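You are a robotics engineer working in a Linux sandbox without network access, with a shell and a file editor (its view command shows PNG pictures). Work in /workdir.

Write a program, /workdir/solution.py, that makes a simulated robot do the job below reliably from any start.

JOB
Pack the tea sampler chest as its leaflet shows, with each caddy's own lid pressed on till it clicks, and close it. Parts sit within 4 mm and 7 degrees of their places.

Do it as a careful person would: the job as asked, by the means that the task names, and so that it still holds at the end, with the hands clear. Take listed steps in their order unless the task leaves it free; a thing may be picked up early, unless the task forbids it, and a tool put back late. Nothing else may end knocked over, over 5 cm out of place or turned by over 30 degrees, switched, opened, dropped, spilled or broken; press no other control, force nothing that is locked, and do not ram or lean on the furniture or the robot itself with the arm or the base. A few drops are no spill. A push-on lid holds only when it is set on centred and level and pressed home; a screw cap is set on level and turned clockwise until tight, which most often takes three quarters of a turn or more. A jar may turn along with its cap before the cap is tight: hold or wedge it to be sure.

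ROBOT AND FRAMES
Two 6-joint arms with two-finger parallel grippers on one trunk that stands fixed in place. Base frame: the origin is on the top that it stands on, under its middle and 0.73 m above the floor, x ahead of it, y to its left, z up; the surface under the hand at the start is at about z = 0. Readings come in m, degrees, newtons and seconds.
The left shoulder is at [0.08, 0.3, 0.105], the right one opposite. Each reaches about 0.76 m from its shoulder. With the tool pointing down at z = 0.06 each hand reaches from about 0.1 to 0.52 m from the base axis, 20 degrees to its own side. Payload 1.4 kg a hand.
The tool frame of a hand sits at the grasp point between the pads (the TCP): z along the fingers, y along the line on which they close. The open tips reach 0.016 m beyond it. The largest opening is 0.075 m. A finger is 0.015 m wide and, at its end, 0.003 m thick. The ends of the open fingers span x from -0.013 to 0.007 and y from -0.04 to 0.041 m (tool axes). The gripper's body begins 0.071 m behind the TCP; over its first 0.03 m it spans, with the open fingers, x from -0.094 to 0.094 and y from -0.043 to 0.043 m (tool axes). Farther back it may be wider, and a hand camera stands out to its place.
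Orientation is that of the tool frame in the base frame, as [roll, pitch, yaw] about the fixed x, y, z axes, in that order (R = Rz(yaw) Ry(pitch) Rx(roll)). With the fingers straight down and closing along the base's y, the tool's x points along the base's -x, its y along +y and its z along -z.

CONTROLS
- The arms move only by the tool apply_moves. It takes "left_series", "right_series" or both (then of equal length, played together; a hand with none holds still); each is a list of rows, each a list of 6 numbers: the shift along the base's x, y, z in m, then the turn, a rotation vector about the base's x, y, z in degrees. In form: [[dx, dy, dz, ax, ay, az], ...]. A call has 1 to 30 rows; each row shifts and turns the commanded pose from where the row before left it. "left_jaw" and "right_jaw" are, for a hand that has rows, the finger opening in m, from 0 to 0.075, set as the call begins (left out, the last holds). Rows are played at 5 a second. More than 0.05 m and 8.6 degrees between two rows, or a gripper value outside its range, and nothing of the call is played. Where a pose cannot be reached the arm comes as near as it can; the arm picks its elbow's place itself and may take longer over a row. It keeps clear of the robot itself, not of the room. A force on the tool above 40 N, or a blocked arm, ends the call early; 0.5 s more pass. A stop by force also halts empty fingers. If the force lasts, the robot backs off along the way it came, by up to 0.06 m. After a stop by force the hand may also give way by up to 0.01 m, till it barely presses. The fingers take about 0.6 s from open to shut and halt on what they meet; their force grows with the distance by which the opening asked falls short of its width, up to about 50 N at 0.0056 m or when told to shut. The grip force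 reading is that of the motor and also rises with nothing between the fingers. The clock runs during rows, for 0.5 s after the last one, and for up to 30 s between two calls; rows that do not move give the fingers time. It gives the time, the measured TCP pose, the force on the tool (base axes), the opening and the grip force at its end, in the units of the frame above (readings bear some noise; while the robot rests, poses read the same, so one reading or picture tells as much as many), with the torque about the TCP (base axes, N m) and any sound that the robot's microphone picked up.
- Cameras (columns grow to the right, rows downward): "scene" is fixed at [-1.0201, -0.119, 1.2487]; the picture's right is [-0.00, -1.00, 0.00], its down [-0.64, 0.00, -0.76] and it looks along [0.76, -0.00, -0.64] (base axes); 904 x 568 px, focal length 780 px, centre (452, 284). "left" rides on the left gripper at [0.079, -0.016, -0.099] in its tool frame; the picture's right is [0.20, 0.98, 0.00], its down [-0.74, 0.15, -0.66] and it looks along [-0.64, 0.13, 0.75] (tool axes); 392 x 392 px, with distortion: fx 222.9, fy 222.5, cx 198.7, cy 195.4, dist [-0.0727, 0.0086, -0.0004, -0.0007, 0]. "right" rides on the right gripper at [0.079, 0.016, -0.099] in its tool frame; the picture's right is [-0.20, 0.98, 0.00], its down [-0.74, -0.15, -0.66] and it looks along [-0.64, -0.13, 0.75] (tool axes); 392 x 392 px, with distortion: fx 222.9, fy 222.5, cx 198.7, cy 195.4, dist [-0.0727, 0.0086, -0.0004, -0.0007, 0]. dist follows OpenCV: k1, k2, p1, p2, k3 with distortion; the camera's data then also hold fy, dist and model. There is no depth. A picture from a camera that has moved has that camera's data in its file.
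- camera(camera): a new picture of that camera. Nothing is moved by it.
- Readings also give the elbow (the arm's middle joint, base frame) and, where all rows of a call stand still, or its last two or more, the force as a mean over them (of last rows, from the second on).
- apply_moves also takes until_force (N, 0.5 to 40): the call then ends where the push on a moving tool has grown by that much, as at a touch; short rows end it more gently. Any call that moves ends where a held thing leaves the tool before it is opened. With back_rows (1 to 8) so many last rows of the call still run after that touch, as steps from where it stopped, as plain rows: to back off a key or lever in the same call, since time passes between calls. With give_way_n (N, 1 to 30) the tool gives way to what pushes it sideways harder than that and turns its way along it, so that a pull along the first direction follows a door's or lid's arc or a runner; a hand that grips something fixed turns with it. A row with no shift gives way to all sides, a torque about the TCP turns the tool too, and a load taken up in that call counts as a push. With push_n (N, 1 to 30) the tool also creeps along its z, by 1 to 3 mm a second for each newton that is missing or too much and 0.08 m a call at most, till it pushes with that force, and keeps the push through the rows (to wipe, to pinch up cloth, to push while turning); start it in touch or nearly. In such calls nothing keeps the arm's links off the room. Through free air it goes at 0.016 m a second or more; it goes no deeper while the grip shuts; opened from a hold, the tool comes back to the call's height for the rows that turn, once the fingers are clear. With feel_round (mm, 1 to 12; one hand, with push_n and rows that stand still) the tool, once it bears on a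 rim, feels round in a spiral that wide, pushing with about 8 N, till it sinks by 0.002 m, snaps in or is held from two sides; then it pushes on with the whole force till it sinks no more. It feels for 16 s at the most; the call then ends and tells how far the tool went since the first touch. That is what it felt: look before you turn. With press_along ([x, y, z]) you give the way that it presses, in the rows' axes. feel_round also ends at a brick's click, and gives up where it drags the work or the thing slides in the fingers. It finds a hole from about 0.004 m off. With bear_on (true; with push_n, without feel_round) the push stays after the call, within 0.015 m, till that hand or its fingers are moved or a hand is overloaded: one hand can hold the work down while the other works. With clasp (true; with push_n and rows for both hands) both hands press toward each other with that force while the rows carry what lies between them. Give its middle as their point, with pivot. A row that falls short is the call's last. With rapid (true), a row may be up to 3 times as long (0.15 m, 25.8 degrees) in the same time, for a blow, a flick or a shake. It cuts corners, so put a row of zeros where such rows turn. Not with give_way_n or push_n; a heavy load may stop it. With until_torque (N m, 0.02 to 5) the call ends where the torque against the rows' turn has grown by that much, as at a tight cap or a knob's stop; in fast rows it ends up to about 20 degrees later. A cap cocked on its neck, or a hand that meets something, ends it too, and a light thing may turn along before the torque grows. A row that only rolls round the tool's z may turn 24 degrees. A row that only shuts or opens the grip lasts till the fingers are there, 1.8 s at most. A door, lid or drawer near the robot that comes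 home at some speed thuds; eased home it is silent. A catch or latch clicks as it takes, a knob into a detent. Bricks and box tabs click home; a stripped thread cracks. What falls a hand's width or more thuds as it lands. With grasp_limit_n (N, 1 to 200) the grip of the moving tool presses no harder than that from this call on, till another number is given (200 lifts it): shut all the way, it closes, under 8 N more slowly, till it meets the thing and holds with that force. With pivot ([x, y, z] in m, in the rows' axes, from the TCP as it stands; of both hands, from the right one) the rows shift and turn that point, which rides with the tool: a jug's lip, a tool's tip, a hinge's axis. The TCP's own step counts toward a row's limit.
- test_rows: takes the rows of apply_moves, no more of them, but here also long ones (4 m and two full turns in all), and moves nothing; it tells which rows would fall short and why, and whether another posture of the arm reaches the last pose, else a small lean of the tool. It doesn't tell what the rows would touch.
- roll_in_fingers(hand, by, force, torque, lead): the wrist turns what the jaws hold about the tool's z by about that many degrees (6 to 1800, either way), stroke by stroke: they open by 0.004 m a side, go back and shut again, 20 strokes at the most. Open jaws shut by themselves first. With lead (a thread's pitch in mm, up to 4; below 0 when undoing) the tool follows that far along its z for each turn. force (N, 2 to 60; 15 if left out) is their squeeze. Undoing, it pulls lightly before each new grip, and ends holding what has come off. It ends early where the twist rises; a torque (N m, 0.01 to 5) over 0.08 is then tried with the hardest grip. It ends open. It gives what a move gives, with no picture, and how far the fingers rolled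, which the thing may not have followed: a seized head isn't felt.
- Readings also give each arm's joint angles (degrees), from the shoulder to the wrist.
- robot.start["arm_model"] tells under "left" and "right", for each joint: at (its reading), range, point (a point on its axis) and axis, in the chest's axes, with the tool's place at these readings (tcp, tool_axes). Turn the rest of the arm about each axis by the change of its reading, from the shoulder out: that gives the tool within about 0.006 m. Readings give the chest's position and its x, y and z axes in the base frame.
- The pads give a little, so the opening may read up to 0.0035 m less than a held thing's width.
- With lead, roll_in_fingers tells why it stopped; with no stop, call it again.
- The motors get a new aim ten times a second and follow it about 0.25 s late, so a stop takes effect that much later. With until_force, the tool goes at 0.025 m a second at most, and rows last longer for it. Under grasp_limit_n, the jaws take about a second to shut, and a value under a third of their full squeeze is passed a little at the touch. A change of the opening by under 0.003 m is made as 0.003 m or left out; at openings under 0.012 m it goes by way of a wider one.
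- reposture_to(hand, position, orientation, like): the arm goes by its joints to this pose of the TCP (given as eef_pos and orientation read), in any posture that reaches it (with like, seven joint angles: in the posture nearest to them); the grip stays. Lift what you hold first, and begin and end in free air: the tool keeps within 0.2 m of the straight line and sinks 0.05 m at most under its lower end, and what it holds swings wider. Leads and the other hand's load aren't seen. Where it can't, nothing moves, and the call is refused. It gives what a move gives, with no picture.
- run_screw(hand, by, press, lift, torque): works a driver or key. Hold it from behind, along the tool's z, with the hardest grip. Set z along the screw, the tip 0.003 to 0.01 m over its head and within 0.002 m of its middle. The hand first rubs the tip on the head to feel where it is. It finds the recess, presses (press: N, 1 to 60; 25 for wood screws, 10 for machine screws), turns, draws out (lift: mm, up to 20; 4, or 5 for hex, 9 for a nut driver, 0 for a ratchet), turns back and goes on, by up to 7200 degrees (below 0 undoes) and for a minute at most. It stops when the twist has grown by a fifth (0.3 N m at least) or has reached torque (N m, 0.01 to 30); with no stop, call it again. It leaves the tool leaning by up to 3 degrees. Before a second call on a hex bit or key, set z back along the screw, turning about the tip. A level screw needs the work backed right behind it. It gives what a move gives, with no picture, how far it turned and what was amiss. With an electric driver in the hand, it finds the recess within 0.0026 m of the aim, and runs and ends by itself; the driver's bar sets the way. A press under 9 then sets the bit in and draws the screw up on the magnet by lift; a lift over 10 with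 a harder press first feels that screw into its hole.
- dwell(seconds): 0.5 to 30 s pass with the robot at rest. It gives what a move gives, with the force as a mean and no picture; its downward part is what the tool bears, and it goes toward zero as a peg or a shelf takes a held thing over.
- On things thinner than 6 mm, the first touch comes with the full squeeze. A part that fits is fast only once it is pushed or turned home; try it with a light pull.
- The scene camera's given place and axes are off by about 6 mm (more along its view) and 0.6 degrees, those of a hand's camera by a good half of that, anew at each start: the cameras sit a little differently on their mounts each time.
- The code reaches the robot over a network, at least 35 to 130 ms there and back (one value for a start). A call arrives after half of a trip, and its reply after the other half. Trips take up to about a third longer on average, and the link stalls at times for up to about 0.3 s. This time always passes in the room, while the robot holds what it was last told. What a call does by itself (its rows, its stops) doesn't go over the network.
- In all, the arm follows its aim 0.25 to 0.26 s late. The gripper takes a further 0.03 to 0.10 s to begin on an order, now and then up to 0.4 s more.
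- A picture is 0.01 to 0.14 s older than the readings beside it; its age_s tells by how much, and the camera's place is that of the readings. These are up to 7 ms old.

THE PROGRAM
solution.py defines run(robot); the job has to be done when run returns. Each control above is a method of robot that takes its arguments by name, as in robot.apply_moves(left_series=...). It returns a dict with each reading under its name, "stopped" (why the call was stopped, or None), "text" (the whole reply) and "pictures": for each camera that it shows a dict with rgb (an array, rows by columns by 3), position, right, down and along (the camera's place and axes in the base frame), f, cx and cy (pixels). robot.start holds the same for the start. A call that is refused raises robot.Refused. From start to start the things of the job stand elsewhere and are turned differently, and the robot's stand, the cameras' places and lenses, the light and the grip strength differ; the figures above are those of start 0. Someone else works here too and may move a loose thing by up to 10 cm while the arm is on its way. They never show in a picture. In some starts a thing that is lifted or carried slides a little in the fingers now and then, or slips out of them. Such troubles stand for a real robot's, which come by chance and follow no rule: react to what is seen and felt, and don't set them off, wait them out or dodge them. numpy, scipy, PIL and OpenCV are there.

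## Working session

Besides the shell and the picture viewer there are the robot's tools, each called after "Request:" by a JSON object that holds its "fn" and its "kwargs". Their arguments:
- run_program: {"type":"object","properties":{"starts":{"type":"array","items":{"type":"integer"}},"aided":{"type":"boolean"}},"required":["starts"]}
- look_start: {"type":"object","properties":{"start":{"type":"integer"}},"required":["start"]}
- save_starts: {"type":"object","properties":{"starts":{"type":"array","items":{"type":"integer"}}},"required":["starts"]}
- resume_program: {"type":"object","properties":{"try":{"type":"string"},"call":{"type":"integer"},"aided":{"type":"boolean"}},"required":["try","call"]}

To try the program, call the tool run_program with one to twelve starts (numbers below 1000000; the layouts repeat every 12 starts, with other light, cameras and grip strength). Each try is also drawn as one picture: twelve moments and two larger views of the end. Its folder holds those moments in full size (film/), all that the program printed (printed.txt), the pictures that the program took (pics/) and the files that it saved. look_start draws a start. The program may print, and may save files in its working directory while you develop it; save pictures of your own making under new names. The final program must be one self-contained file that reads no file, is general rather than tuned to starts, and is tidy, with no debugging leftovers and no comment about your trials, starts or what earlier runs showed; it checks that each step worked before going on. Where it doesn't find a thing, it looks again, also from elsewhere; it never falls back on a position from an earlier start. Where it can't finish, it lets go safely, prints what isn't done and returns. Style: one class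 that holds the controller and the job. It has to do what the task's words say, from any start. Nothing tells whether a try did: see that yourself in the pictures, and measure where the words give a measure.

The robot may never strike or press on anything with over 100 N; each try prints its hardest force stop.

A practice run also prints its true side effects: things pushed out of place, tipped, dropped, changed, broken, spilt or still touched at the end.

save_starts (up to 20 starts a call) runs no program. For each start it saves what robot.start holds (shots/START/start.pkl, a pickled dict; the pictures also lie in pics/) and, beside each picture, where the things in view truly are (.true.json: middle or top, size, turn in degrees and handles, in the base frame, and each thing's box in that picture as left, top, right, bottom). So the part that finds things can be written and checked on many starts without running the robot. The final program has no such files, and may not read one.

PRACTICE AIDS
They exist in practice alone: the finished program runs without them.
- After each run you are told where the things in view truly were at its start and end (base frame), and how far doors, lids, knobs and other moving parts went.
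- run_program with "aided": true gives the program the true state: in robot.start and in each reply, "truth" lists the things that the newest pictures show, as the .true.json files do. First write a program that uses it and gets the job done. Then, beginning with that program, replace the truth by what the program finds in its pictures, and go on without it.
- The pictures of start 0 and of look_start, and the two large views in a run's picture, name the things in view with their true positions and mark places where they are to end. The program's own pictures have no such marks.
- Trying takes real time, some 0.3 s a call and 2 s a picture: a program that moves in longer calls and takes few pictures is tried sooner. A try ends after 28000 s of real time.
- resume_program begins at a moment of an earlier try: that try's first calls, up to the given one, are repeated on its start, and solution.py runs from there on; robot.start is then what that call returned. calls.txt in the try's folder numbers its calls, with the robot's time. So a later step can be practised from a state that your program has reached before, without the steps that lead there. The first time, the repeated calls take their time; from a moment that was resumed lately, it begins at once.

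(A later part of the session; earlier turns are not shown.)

Request:
{"fn": "run_program", "kwargs": {"starts": [114,115,116,117,118,119,120,121,122,123,124,125], "aided": false}}

```text
start 114: the program ran to its end; ended at 723 s after 401 calls; force stops 0; side effects: none; picture: runs/045_start114/film.png
truly, at the start (base frame, m): sampler chest middle [0.376, -0.215, 0.02], turned -59.0 degrees; long divider middle [0.171, -0.104, 0.022], turned -37.0 degrees; short divider middle [0.131, -0.156, 0.022], turned -37.0 degrees; short divider middle [0.151, -0.13, 0.022], turned -37.0 degrees; small red caddy middle [0.309, 0.057, 0.028], turned -38.0 degrees; small yellow caddy middle [0.295, -0.054, 0.028], turned -37.0 degrees; small green caddy middle [0.236, 0.158, 0.028], turned -44.0 degrees; small blue caddy middle [0.133, 0.036, 0.028], turned -12.0 degrees; small purple caddy middle [0.428, -0.055, 0.028], turned -46.0 degrees; small black caddy middle [0.204, -0.003, 0.028], turned -70.0 degrees; glazed chest lid middle [0.623, -0.298, 0.033], turned -50.0 degrees; red caddy lid middle [0.439, -0.485, 0.007], turned -9.0 degrees; yellow caddy lid middle [0.53, -0.503, 0.007], turned -33.0 degrees; green caddy lid middle [0.28, -0.373, 0.007], turned -59.0 degrees; blue caddy lid middle [0.413, -0.383, 0.007], turned -55.0 degrees; purple caddy lid middle [0.549, -0.396, 0.007], turned -19.0 degrees
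truly, at the end (base frame, m): sampler chest middle [0.373, -0.214, 0.02], turned -59.0 degrees; long divider middle [0.373, -0.213, 0.023], turned 121.0 degrees; short divider middle [0.386, -0.235, 0.023], turned -149.0 degrees; short divider middle [0.36, -0.191, 0.023], turned -149.0 degrees; small red caddy middle [0.368, -0.157, 0.034], turned -59.0 degrees; small yellow caddy middle [0.394, -0.199, 0.034], turned -59.0 degrees; small green caddy middle [0.421, -0.242, 0.034], turned -59.0 degrees; small black caddy middle [0.377, -0.271, 0.034], turned -149.0 degrees; glazed chest lid middle [0.373, -0.214, 0.063], turned -59.0 degrees; red caddy lid middle [0.368, -0.157, 0.059], turned 68.0 degrees; yellow caddy lid middle [0.394, -0.199, 0.059], turned 0.0 degrees; green caddy lid middle [0.421, -0.242, 0.059], turned -87.0 degrees; blue caddy lid middle [0.324, -0.182, 0.059], turned -25.0 degrees; purple caddy lid middle [0.351, -0.225, 0.059], turned -17.0 degrees; black caddy lid middle [0.377, -0.271, 0.059], turned -74.0 degrees; tall water glass middle [-0.021, 0.191, 0.044], turned -45.0 degrees
The chest is packed and closed.

start 115: the program ran to its end; ended at 780 s after 403 calls; force stops 0; side effects: none; picture: runs/045_start115/film.png
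truly, at the start (base frame, m): sampler chest middle [0.326, -0.148, 0.02], turned -45.0 degrees; long divider middle [0.176, -0.158, 0.022], turned -54.0 degrees; short divider middle [0.123, -0.197, 0.022], turned -54.0 degrees; short divider middle [0.15, -0.178, 0.022], turned -54.0 degrees; small red caddy middle [0.284, 0.106, 0.028], turned -58.0 degrees; small yellow caddy middle [0.268, -0.008, 0.028], turned -48.0 degrees; small green caddy middle [0.211, 0.16, 0.028], turned -33.0 degrees; small blue caddy middle [0.096, 0.089, 0.028], turned -28.0 degrees; small purple caddy middle [0.369, -0.016, 0.028], turned -57.0 degrees; small black caddy middle [0.17, -0.006, 0.028], turned -62.0 degrees; glazed chest lid middle [0.567, -0.247, 0.033], turned -36.0 degrees; red caddy lid middle [0.45, -0.486, 0.007], turned -14.0 degrees; blue caddy lid middle [0.5, -0.351, 0.007], turned -68.0 degrees; purple caddy lid middle [0.359, -0.329, 0.007], turned -59.0 degrees; black caddy lid middle [0.412, -0.271, 0.007], turned -65.0 degrees; divider rack middle [0.15, -0.178, 0.007], turned -54.0 degrees
truly, at the end (base frame, m): sampler chest middle [0.324, -0.148, 0.02], turned -45.0 degrees; long divider middle [0.323, -0.148, 0.023], turned 135.0 degrees; short divider middle [0.306, -0.129, 0.023], turned -135.0 degrees; small red caddy middle [0.305, -0.095, 0.034], turned -45.0 degrees; small yellow caddy middle [0.342, -0.129, 0.034], turned -135.0 degrees; small green caddy middle [0.377, -0.168, 0.034], turned 135.0 degrees; small blue caddy middle [0.269, -0.13, 0.034], turned 45.0 degrees; small purple caddy middle [0.304, -0.165, 0.034], turned -45.0 degrees; small black caddy middle [0.342, -0.202, 0.034], turned -46.0 degrees; glazed chest lid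 middle [0.323, -0.148, 0.063], turned -45.0 degrees; red caddy lid middle [0.305, -0.095, 0.059], turned 76.0 degrees; yellow caddy lid middle [0.342, -0.129, 0.059], turned -16.0 degrees; green caddy lid middle [0.377, -0.168, 0.059], turned 23.0 degrees; blue caddy lid middle [0.269, -0.13, 0.059], turned 36.0 degrees; purple caddy lid middle [0.304, -0.165, 0.059], turned -30.0 degrees; black caddy lid middle [0.342, -0.202, 0.059], turned -51.0 degrees
Trouble: the green caddy slipped out of the fingers.
Trouble: the green caddy slipped out of the fingers.
The chest is packed and closed.

start 116: the program ran to its end; ended at 725 s after 389 calls; force stops 0; side effects: none; picture: runs/045_start116/film.png
truly, at the start (base frame, m): sampler chest middle [0.372, -0.207, 0.02], turned -72.0 degrees; long divider middle [0.135, -0.078, 0.022], turned -44.0 degrees; short divider middle [0.089, -0.125, 0.022], turned -44.0 degrees; short divider middle [0.112, -0.102, 0.022], turned -44.0 degrees; small red caddy middle [0.249, 0.021, 0.028], turned -52.0 degrees; small yellow caddy middle [0.25, -0.085, 0.028], turned -65.0 degrees; small green caddy middle [0.287, 0.113, 0.028], turned -46.0 degrees; small blue caddy middle [0.192, 0.094, 0.028], turned -40.0 degrees; small purple caddy middle [0.321, -0.05, 0.028], turned -28.0 degrees; small black caddy middle [0.164, -0.029, 0.028], turned -48.0 degrees; glazed chest lid middle [0.575, -0.342, 0.033], turned -46.0 degrees; red caddy lid middle [0.353, -0.484, 0.007], turned -37.0 degrees; yellow caddy lid middle [0.549, -0.48, 0.007], turned -44.0 degrees; green caddy lid middle [0.293, -0.403, 0.007], turned -51.0 degrees; blue caddy lid middle [0.495, -0.403, 0.007], turned -37.0 degrees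; purple caddy lid middle [0.462, -0.471, 0.007], turned -61.0 degrees
truly, at the end (base frame, m): sampler chest middle [0.366, -0.207, 0.02], turned -72.0 degrees; long divider middle [0.366, -0.207, 0.023], turned -72.0 degrees; short divider middle [0.358, -0.182, 0.023], turned -162.0 degrees; short divider middle [0.374, -0.231, 0.023], turned 17.0 degrees; small red caddy middle [0.375, -0.151, 0.034], turned -162.0 degrees; small yellow caddy middle [0.39, -0.199, 0.034], turned 18.0 degrees; small green caddy middle [0.406, -0.248, 0.034], turned -73.0 degrees; small blue caddy middle [0.326, -0.165, 0.034], turned -163.0 degrees; small purple caddy middle [0.341, -0.214, 0.034], turned 17.0 degrees; small black caddy middle [0.356, -0.264, 0.034], turned -73.0 degrees; glazed chest lid middle [0.366, -0.207, 0.063], turned -72.0 degrees; red caddy lid middle [0.375, -0.151, 0.059], turned 25.0 degrees; yellow caddy lid middle [0.39, -0.199, 0.059], turned -42.0 degrees; green caddy lid middle [0.406, -0.248, 0.059], turned -35.0 degrees; blue caddy lid middle [0.326, -0.165, 0.059], turned 115.0 degrees; purple caddy lid middle [0.341, -0.214, 0.059], turned -58.0 degrees
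The chest is packed and closed.

start 117: the program ran to its end; ended at 774 s after 414 calls; force stops 0; side effects: none; picture: runs/045_start117/film.png
truly, at the start (base frame, m): sampler chest middle [0.37, -0.219, 0.02], turned -58.0 degrees; long divider middle [0.166, -0.12, 0.022], turned -52.0 degrees; short divider middle [0.114, -0.161, 0.022], turned -52.0 degrees; short divider middle [0.14, -0.14, 0.022], turned -52.0 degrees; small red caddy middle [0.3, 0.069, 0.028], turned -63.0 degrees; small yellow caddy middle [0.446, -0.063, 0.028], turned -69.0 degrees; small green caddy middle [0.257, 0.142, 0.028], turned -18.0 degrees; small blue caddy middle [0.106, 0.035, 0.028], turned -63.0 degrees; small purple caddy middle [0.26, -0.073, 0.028], turned -44.0 degrees; small black caddy middle [0.357, -0.019, 0.028], turned -75.0 degrees; glazed chest lid middle [0.625, -0.29, 0.033], turned -42.0 degrees; red caddy lid middle [0.4, -0.459, 0.007], turned -44.0 degrees; yellow caddy lid middle [0.53, -0.448, 0.007], turned -57.0 degrees; green caddy lid middle [0.303, -0.379, 0.007], turned -52.0 degrees; blue caddy lid middle [0.553, -0.371, 0.007], turned -39.0 degrees; purple caddy lid middle [0.441, -0.411, 0.007], turned -25.0 degrees
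truly, at the end (base frame, m): sampler chest middle [0.368, -0.215, 0.02], turned -58.0 degrees; long divider middle [0.368, -0.215, 0.023], turned 122.0 degrees; short divider middle [0.355, -0.194, 0.023], turned -148.0 degrees; short divider middle [0.381, -0.237, 0.023], turned -149.0 degrees; small red caddy middle [0.361, -0.159, 0.034], turned -58.0 degrees; small yellow caddy middle [0.388, -0.202, 0.034], turned -58.0 degrees; small green caddy middle [0.415, -0.245, 0.034], turned -149.0 degrees; small blue caddy middle [0.319, -0.185, 0.034], turned -149.0 degrees; small purple caddy middle [0.347, -0.227, 0.034], turned -58.0 degrees; small black caddy middle [0.372, -0.272, 0.034], turned -59.0 degrees; glazed chest lid middle [0.367, -0.215, 0.063], turned -58.0 degrees; red caddy lid middle [0.361, -0.159, 0.059], turned 15.0 degrees; yellow caddy lid middle [0.388, -0.202, 0.059], turned 77.0 degrees; green caddy lid middle [0.415, -0.245, 0.059], turned -22.0 degrees; blue caddy lid middle [0.319, -0.185, 0.059], turned 96.0 degrees; purple caddy lid middle [0.347, -0.227, 0.059], turned 5.0 degrees
The chest is packed and closed.

start 118: the program ran to its end; ended at 704 s after 393 calls; force stops 0; side effects: none; picture: runs/045_start118/film.png
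truly, at the start (base frame, m): sampler chest middle [0.334, -0.206, 0.02], turned -37.0 degrees; long divider middle [0.115, -0.113, 0.022], turned -33.0 degrees; short divider middle [0.079, -0.168, 0.022], turned -33.0 degrees; short divider middle [0.097, -0.14, 0.022], turned -33.0 degrees; small red caddy middle [0.258, 0.002, 0.028], turned -45.0 degrees; small yellow caddy middle [0.244, -0.098, 0.028], turned -66.0 degrees; small green caddy middle [0.206, 0.069, 0.028], turned -54.0 degrees; small blue caddy middle [0.162, 0.012, 0.028], turned -48.0 degrees; small purple caddy middle [0.305, -0.04, 0.028], turned -51.0 degrees; small black caddy middle [0.205, -0.035, 0.028], turned -45.0 degrees; glazed chest lid middle [0.574, -0.344, 0.033], turned -46.0 degrees; red caddy lid middle [0.358, -0.537, 0.007], turned -62.0 degrees; yellow caddy lid middle [0.515, -0.488, 0.007], turned -6.0 degrees; green caddy lid middle [0.305, -0.345, 0.007], turned -73.0 degrees; blue caddy lid middle [0.362, -0.42, 0.007], turned -32.0 degrees; purple caddy lid middle [0.393, -0.479, 0.007], turned -31.0 degrees
truly, at the end (base frame, m): sampler chest middle [0.331, -0.207, 0.02], turned -38.0 degrees; long divider middle [0.33, -0.207, 0.023], turned 142.0 degrees; short divider middle [0.351, -0.222, 0.023], turned -128.0 degrees; short divider middle [0.31, -0.191, 0.023], turned -128.0 degrees; small red caddy middle [0.305, -0.156, 0.034], turned -38.0 degrees; small yellow caddy middle [0.345, -0.187, 0.034], turned -128.0 degrees; small green caddy middle [0.386, -0.219, 0.034], turned -128.0 degrees; small blue caddy middle [0.275, -0.195, 0.034], turned -38.0 degrees; small purple caddy middle [0.314, -0.226, 0.034], turned -128.0 degrees; small black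 caddy middle [0.356, -0.259, 0.034], turned -38.0 degrees; glazed chest lid middle [0.33, -0.207, 0.063], turned -38.0 degrees; red caddy lid middle [0.305, -0.156, 0.059], turned 21.0 degrees; yellow caddy lid middle [0.345, -0.187, 0.059], turned -31.0 degrees; green caddy lid middle [0.386, -0.219, 0.059], turned -37.0 degrees; blue caddy lid middle [0.275, -0.195, 0.059], turned 33.0 degrees; purple caddy lid middle [0.314, -0.226, 0.059], turned 6.0 degrees
The chest is packed and closed.

start 119: the program ran to its end; ended at 847 s after 439 calls; force stops 0; side effects: none; picture: runs/045_start119/film.png
truly, at the start (base frame, m): sampler chest middle [0.36, -0.123, 0.02], turned -35.0 degrees; long divider middle [0.11, -0.107, 0.022], turned -33.0 degrees; short divider middle [0.074, -0.162, 0.022], turned -33.0 degrees; short divider middle [0.092, -0.134, 0.022], turned -33.0 degrees; small red caddy middle [0.294, 0.142, 0.028], turned -40.0 degrees; small yellow caddy middle [0.242, -0.045, 0.028], turned -62.0 degrees; small green caddy middle [0.206, 0.165, 0.028], turned -37.0 degrees; small purple caddy middle [0.296, 0.023, 0.028], turned -39.0 degrees; small black caddy middle [0.184, 0.02, 0.028], turned -73.0 degrees; glazed chest lid middle [0.556, -0.233, 0.033], turned -46.0 degrees; red caddy lid middle [0.386, -0.476, 0.007], turned -10.0 degrees; yellow caddy lid middle [0.524, -0.401, 0.007], turned -42.0 degrees; green caddy lid middle [0.365, -0.292, 0.007], turned -20.0 degrees; blue caddy lid middle [0.49, -0.317, 0.007], turned -30.0 degrees; purple caddy lid middle [0.404, -0.379, 0.007], turned -71.0 degrees; black caddy lid middle [0.272, -0.288, 0.007], turned -50.0 degrees
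truly, at the end (base frame, m): sampler chest middle [0.358, -0.127, 0.02], turned -35.0 degrees; long divider middle [0.357, -0.128, 0.023], turned 145.0 degrees; small red caddy middle [0.329, -0.078, 0.034], turned 55.0 degrees; small yellow caddy middle [0.373, -0.107, 0.034], turned -35.0 degrees; small green caddy middle [0.413, -0.137, 0.034], turned 146.0 degrees; small blue caddy middle [0.3, -0.119, 0.034], turned -126.0 degrees; small purple caddy middle [0.343, -0.149, 0.034], turned -125.0 degrees; small black caddy middle [0.384, -0.178, 0.034], turned -125.0 degrees; glazed chest lid middle [0.357, -0.127, 0.063], turned -35.0 degrees; red caddy lid middle [0.329, -0.078, 0.059], turned 58.0 degrees; yellow caddy lid middle [0.373, -0.107, 0.059], turned -47.0 degrees; green caddy lid middle [0.413, -0.137, 0.059], turned 19.0 degrees; blue caddy lid middle [0.3, -0.119, 0.059], turned 113.0 degrees; purple caddy lid middle [0.343, -0.149, 0.059], turned -17.0 degrees; black caddy lid middle [0.384, -0.178, 0.059], turned -12.0 degrees; tall water glass middle [-0.057, 0.226, 0.044], turned -45.0 degrees
Trouble: the red caddy slipped out of the fingers.
The chest is packed and closed.

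start 120: the program ran to its end; ended at 725 s after 394 calls; force stops 0; side effects: none; picture: runs/045_start120/film.png
truly, at the start (base frame, m): sampler chest middle [0.371, -0.062, 0.02], turned -41.0 degrees; long divider middle [0.165, -0.124, 0.022], turned -34.0 degrees; short divider middle [0.129, -0.179, 0.022], turned -34.0 degrees; short divider middle [0.147, -0.152, 0.022], turned -34.0 degrees; small red caddy middle [0.266, 0.162, 0.028], turned -49.0 degrees; small yellow caddy middle [0.19, -0.031, 0.028], turned -11.0 degrees; small green caddy middle [0.294, 0.274, 0.028], turned -24.0 degrees; small blue caddy middle [0.111, 0.056, 0.028], turned -30.0 degrees; small purple caddy middle [0.352, 0.111, 0.028], turned -18.0 degrees; small black caddy middle [0.198, 0.104, 0.028], turned -68.0 degrees; glazed chest lid middle [0.554, -0.183, 0.033], turned -46.0 degrees; red caddy lid middle [0.345, -0.343, 0.007], turned -75.0 degrees; yellow caddy lid middle [0.483, -0.359, 0.007], turned -24.0 degrees; green caddy lid middle [0.387, -0.244, 0.007], turned -30.0 degrees; blue caddy lid middle [0.495, -0.269, 0.007], turned -34.0 degrees; purple caddy lid middle [0.42, -0.307, 0.007], turned -62.0 degrees
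truly, at the end (base frame, m): sampler chest middle [0.366, -0.059, 0.02], turned -41.0 degrees; long divider middle [0.366, -0.059, 0.023], turned 139.0 degrees; small red caddy middle [0.345, -0.006, 0.034], turned -41.0 degrees; small yellow caddy middle [0.381, -0.04, 0.034], turned -41.0 degrees; small green caddy middle [0.42, -0.074, 0.034], turned -42.0 degrees; small blue caddy middle [0.311, -0.046, 0.034], turned 138.0 degrees; small purple caddy middle [0.349, -0.079, 0.034], turned -41.0 degrees; small black caddy middle [0.388, -0.113, 0.034], turned -41.0 degrees; glazed chest lid middle [0.366, -0.06, 0.063], turned -41.0 degrees; red caddy lid middle [0.345, -0.006, 0.059], turned -131.0 degrees; yellow caddy lid middle [0.381, -0.04, 0.059], turned 11.0 degrees; green caddy lid middle [0.42, -0.074, 0.059], turned -12.0 degrees; blue caddy lid middle [0.311, -0.046, 0.059], turned -45.0 degrees; purple caddy lid middle [0.349, -0.079, 0.059], turned 3.0 degrees; black caddy lid middle [0.388, -0.113, 0.059], turned -41.0 degrees; divider rack middle [0.148, -0.151, 0.007], turned -34.0 degrees
The chest is packed and closed.

start 121: the program ran to its end; ended at 731 s after 393 calls; force stops 0; side effects: none; picture: runs/045_start121/film.png
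truly, at the start (base frame, m): sampler chest middle [0.338, -0.225, 0.02], turned -34.0 degrees; long divider middle [0.135, -0.098, 0.022], turned -20.0 degrees; short divider middle [0.113, -0.16, 0.022], turned -20.0 degrees; short divider middle [0.124, -0.129, 0.022], turned -20.0 degrees; small red caddy middle [0.283, 0.019, 0.028], turned -53.0 degrees; small yellow caddy middle [0.266, -0.093, 0.028], turned -12.0 degrees; small green caddy middle [0.262, 0.113, 0.028], turned -23.0 degrees; small blue caddy middle [0.163, 0.075, 0.028], turned -67.0 degrees; small purple caddy middle [0.403, -0.096, 0.028], turned -25.0 degrees; small black caddy middle [0.207, -0.018, 0.028], turned -30.0 degrees; glazed chest lid middle [0.577, -0.327, 0.033], turned -47.0 degrees; red caddy lid middle [0.386, -0.559, 0.007], turned -17.0 degrees; yellow caddy lid middle [0.483, -0.501, 0.007], turned -23.0 degrees; green caddy lid middle [0.308, -0.437, 0.007], turned -20.0 degrees; blue caddy lid middle [0.472, -0.397, 0.007], turned -53.0 degrees; purple caddy lid middle [0.402, -0.464, 0.007], turned -52.0 degrees
truly, at the end (base frame, m): sampler chest middle [0.332, -0.221, 0.02], turned -34.0 degrees; short divider middle [0.311, -0.206, 0.023], turned 56.0 degrees; small red caddy middle [0.304, -0.171, 0.034], turned -124.0 degrees; small yellow caddy middle [0.346, -0.2, 0.034], turned -33.0 degrees; small green caddy middle [0.387, -0.229, 0.034], turned 146.0 degrees; small blue caddy middle [0.274, -0.213, 0.034], turned -34.0 degrees; small purple caddy middle [0.316, -0.24, 0.034], turned 56.0 degrees; small black caddy middle [0.36, -0.272, 0.034], turned -125.0 degrees; glazed chest lid middle [0.332, -0.221, 0.063], turned -34.0 degrees; red caddy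 lid middle [0.304, -0.171, 0.059], turned 69.0 degrees; yellow caddy lid middle [0.346, -0.2, 0.059], turned -56.0 degrees; green caddy lid middle [0.387, -0.229, 0.059], turned 23.0 degrees; blue caddy lid middle [0.274, -0.213, 0.059], turned 49.0 degrees; purple caddy lid middle [0.316, -0.24, 0.059], turned -11.0 degrees; black caddy lid middle [0.36, -0.272, 0.059], turned -75.0 degrees; divider rack middle [0.124, -0.13, 0.007], turned -20.0 degrees
The chest is packed and closed.

start 122: the program ran to its end; ended at 717 s after 381 calls; force stops 0; side effects: none; picture: runs/045_start122/film.png
truly, at the start (base frame, m): sampler chest middle [0.345, -0.195, 0.02], turned -52.0 degrees; long divider middle [0.145, -0.108, 0.022], turned -41.0 degrees; short divider middle [0.102, -0.158, 0.022], turned -41.0 degrees; short divider middle [0.124, -0.133, 0.022], turned -41.0 degrees; small red caddy middle [0.249, 0.012, 0.028], turned -47.0 degrees; small yellow caddy middle [0.242, -0.088, 0.028], turned -44.0 degrees; small green caddy middle [0.102, 0.07, 0.028], turned -69.0 degrees; small blue caddy middle [0.196, 0.062, 0.028], turned -54.0 degrees; small purple caddy middle [0.349, -0.026, 0.028], turned -67.0 degrees; small black caddy middle [0.175, -0.02, 0.028], turned -50.0 degrees; glazed chest lid middle [0.621, -0.347, 0.033], turned -57.0 degrees; red caddy lid middle [0.429, -0.553, 0.007], turned -20.0 degrees; yellow caddy lid middle [0.531, -0.471, 0.007], turned -46.0 degrees; green caddy lid middle [0.257, -0.411, 0.007], turned -22.0 degrees; blue caddy lid middle [0.491, -0.405, 0.007], turned -17.0 degrees; purple caddy lid middle [0.355, -0.45, 0.007], turned -28.0 degrees
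truly, at the end (base frame, m): sampler chest middle [0.34, -0.192, 0.02], turned -53.0 degrees; long divider middle [0.339, -0.192, 0.023], turned 127.0 degrees; short divider middle [0.324, -0.171, 0.023], turned -143.0 degrees; short divider middle [0.355, -0.212, 0.023], turned -143.0 degrees; small red caddy middle [0.328, -0.135, 0.034], turned -143.0 degrees; small yellow caddy middle [0.358, -0.177, 0.034], turned -53.0 degrees; small green caddy middle [0.389, -0.218, 0.034], turned -144.0 degrees; small blue caddy middle [0.287, -0.166, 0.034], turned -53.0 degrees; small purple caddy middle [0.319, -0.208, 0.034], turned 37.0 degrees; small black caddy middle [0.35, -0.25, 0.034], turned -53.0 degrees; glazed chest lid middle [0.339, -0.191, 0.063], turned -53.0 degrees; red caddy lid middle [0.328, -0.135, 0.059], turned -26.0 degrees; yellow caddy lid middle [0.358, -0.177, 0.059], turned -9.0 degrees; green caddy lid middle [0.389, -0.218, 0.059], turned 31.0 degrees; purple caddy lid middle [0.319, -0.208, 0.059], turned 25.0 degrees; black caddy lid middle [0.35, -0.25, 0.059], turned -44.0 degrees
The chest is packed and closed.

start 123: the program ran to its end; ended at 663 s after 363 calls; force stops 0; side effects: none; picture: runs/045_start123/film.png
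truly, at the start (base frame, m): sampler chest middle [0.312, -0.278, 0.02], turned -34.0 degrees; long divider middle [0.153, -0.137, 0.022], turned -51.0 degrees; short divider middle [0.102, -0.179, 0.022], turned -51.0 degrees; short divider middle [0.127, -0.158, 0.022], turned -51.0 degrees; small red caddy middle [0.251, 0.024, 0.028], turned -50.0 degrees; small yellow caddy middle [0.283, -0.102, 0.028], turned -56.0 degrees; small green caddy middle [0.187, 0.094, 0.028], turned -25.0 degrees; small blue caddy middle [0.132, -0.012, 0.028], turned -26.0 degrees; small purple caddy middle [0.329, -0.041, 0.028], turned -64.0 degrees; small black caddy middle [0.209, -0.062, 0.028], turned -47.0 degrees; glazed chest lid middle [0.61, -0.311, 0.033], turned -38.0 degrees; red caddy lid middle [0.353, -0.554, 0.007], turned -38.0 degrees; yellow caddy lid middle [0.55, -0.501, 0.007], turned -69.0 degrees; green caddy lid middle [0.253, -0.416, 0.007], turned -64.0 degrees; blue caddy lid middle [0.489, -0.416, 0.007], turned -46.0 degrees; purple caddy lid middle [0.448, -0.463, 0.007], turned -69.0 degrees
truly, at the end (base frame, m): sampler chest middle [0.31, -0.276, 0.02], turned -35.0 degrees; long divider middle [0.31, -0.276, 0.023], turned 145.0 degrees; short divider middle [0.331, -0.29, 0.023], turned -125.0 degrees; short divider middle [0.289, -0.261, 0.023], turned -125.0 degrees; small red caddy middle [0.281, -0.225, 0.034], turned -125.0 degrees; small yellow caddy middle [0.325, -0.257, 0.034], turned -35.0 degrees; small green caddy middle [0.364, -0.284, 0.034], turned -35.0 degrees; small blue caddy middle [0.253, -0.268, 0.034], turned -35.0 degrees; small purple caddy middle [0.294, -0.295, 0.034], turned 145.0 degrees; small black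 caddy middle [0.336, -0.326, 0.034], turned -125.0 degrees; glazed chest lid middle [0.309, -0.276, 0.063], turned -35.0 degrees; red caddy lid middle [0.281, -0.225, 0.059], turned 19.0 degrees; yellow caddy lid middle [0.325, -0.257, 0.059], turned -44.0 degrees; green caddy lid middle [0.364, -0.284, 0.059], turned -23.0 degrees; blue caddy lid middle [0.253, -0.268, 0.059], turned -51.0 degrees; purple caddy lid middle [0.294, -0.295, 0.059], turned -44.0 degrees
The chest is packed and closed.

start 124: the program ran to its end; ended at 877 s after 443 calls; force stops 0; side effects: none; picture: runs/045_start124/film.png
truly, at the start (base frame, m): sampler chest middle [0.36, -0.16, 0.02], turned -57.0 degrees; long divider middle [0.185, -0.161, 0.022], turned -43.0 degrees; short divider middle [0.14, -0.209, 0.022], turned -43.0 degrees; short divider middle [0.162, -0.185, 0.022], turned -43.0 degrees; small red caddy middle [0.297, 0.146, 0.028], turned -41.0 degrees; small yellow caddy middle [0.223, -0.093, 0.028], turned -45.0 degrees; small green caddy middle [0.194, 0.147, 0.028], turned -50.0 degrees; small blue caddy middle [0.114, 0.112, 0.028], turned -52.0 degrees; small purple caddy middle [0.389, -0.019, 0.028], turned -48.0 degrees; small black caddy middle [0.197, 0.058, 0.028], turned -42.0 degrees; glazed chest lid middle [0.592, -0.275, 0.033], turned -51.0 degrees; red caddy lid middle [0.459, -0.449, 0.007], turned -18.0 degrees; yellow caddy lid middle [0.528, -0.404, 0.007], turned -57.0 degrees; green caddy lid middle [0.286, -0.353, 0.007], turned -33.0 degrees; blue caddy lid middle [0.397, -0.327, 0.007], turned -38.0 degrees; purple caddy lid middle [0.351, -0.447, 0.007], turned -36.0 degrees
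truly, at the end (base frame, m): sampler chest middle [0.355, -0.158, 0.02], turned -57.0 degrees; long divider middle [0.355, -0.158, 0.023], turned -57.0 degrees; short divider middle [0.341, -0.137, 0.023], turned 33.0 degrees; short divider middle [0.369, -0.18, 0.023], turned 33.0 degrees; small red caddy middle [0.348, -0.101, 0.034], turned -147.0 degrees; small yellow caddy middle [0.375, -0.145, 0.034], turned -147.0 degrees; small green caddy middle [0.402, -0.187, 0.034], turned -57.0 degrees; small blue caddy middle [0.306, -0.128, 0.034], turned 33.0 degrees; small black caddy middle [0.361, -0.215, 0.034], turned 35.0 degrees; glazed chest lid middle [0.354, -0.158, 0.063], turned 123.0 degrees; red caddy lid middle [0.348, -0.101, 0.059], turned 45.0 degrees; yellow caddy lid middle [0.375, -0.145, 0.059], turned 80.0 degrees; green caddy lid middle [0.402, -0.187, 0.059], turned -1.0 degrees; blue caddy lid middle [0.306, -0.128, 0.059], turned 10.0 degrees; purple caddy lid middle [0.332, -0.172, 0.059], turned 10.0 degrees; black caddy lid middle [0.361, -0.215, 0.059], turned 56.0 degrees
Trouble: the blue caddy slipped out of the fingers.
Trouble: the chest lid slipped out of the fingers.
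The chest is packed and closed.

start 125: the program ran to its end; ended at 725 s after 385 calls; force stops 0; side effects: none; picture: runs/045_start125/film.png
truly, at the start (base frame, m): sampler chest middle [0.337, -0.238, 0.02], turned -54.0 degrees; long divider middle [0.177, -0.116, 0.022], turned -62.0 degrees; short divider middle [0.119, -0.148, 0.022], turned -62.0 degrees; short divider middle [0.148, -0.132, 0.022], turned -62.0 degrees; small red caddy middle [0.281, 0.021, 0.028], turned -49.0 degrees; small yellow caddy middle [0.259, -0.084, 0.028], turned -42.0 degrees; small green caddy middle [0.248, 0.142, 0.028], turned -60.0 degrees; small blue caddy middle [0.164, 0.076, 0.028], turned -27.0 degrees; small purple caddy middle [0.359, -0.104, 0.028], turned -47.0 degrees; small black caddy middle [0.222, -0.028, 0.028], turned -36.0 degrees; glazed chest lid middle [0.573, -0.334, 0.033], turned -52.0 degrees; red caddy lid middle [0.404, -0.515, 0.007], turned -78.0 degrees; yellow caddy lid middle [0.538, -0.476, 0.007], turned -51.0 degrees; green caddy lid middle [0.344, -0.425, 0.007], turned -62.0 degrees; blue caddy lid middle [0.479, -0.404, 0.007], turned -53.0 degrees; purple caddy lid middle [0.44, -0.45, 0.007], turned -52.0 degrees
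truly, at the end (base frame, m): sampler chest middle [0.34, -0.238, 0.02], turned -54.0 degrees; long divider middle [0.34, -0.238, 0.023], turned 126.0 degrees; short divider middle [0.325, -0.218, 0.023], turned -144.0 degrees; short divider middle [0.355, -0.259, 0.023], turned -144.0 degrees; small red caddy middle [0.329, -0.183, 0.034], turned -145.0 degrees; small yellow caddy middle [0.36, -0.222, 0.034], turned 36.0 degrees; small green caddy middle [0.389, -0.265, 0.034], turned -55.0 degrees; small blue caddy middle [0.289, -0.212, 0.034], turned -144.0 degrees; small purple caddy middle [0.318, -0.253, 0.034], turned -55.0 degrees; small black caddy middle [0.349, -0.295, 0.034], turned -55.0 degrees; glazed chest lid middle [0.34, -0.238, 0.063], turned -54.0 degrees; red caddy lid middle [0.329, -0.183, 0.059], turned -32.0 degrees; yellow caddy lid middle [0.36, -0.222, 0.059], turned 101.0 degrees; green caddy lid middle [0.389, -0.265, 0.059], turned -16.0 degrees; blue caddy lid middle [0.289, -0.212, 0.059], turned 71.0 degrees; purple caddy lid middle [0.318, -0.253, 0.059], turned -2.0 degrees
The chest is packed and closed.
```

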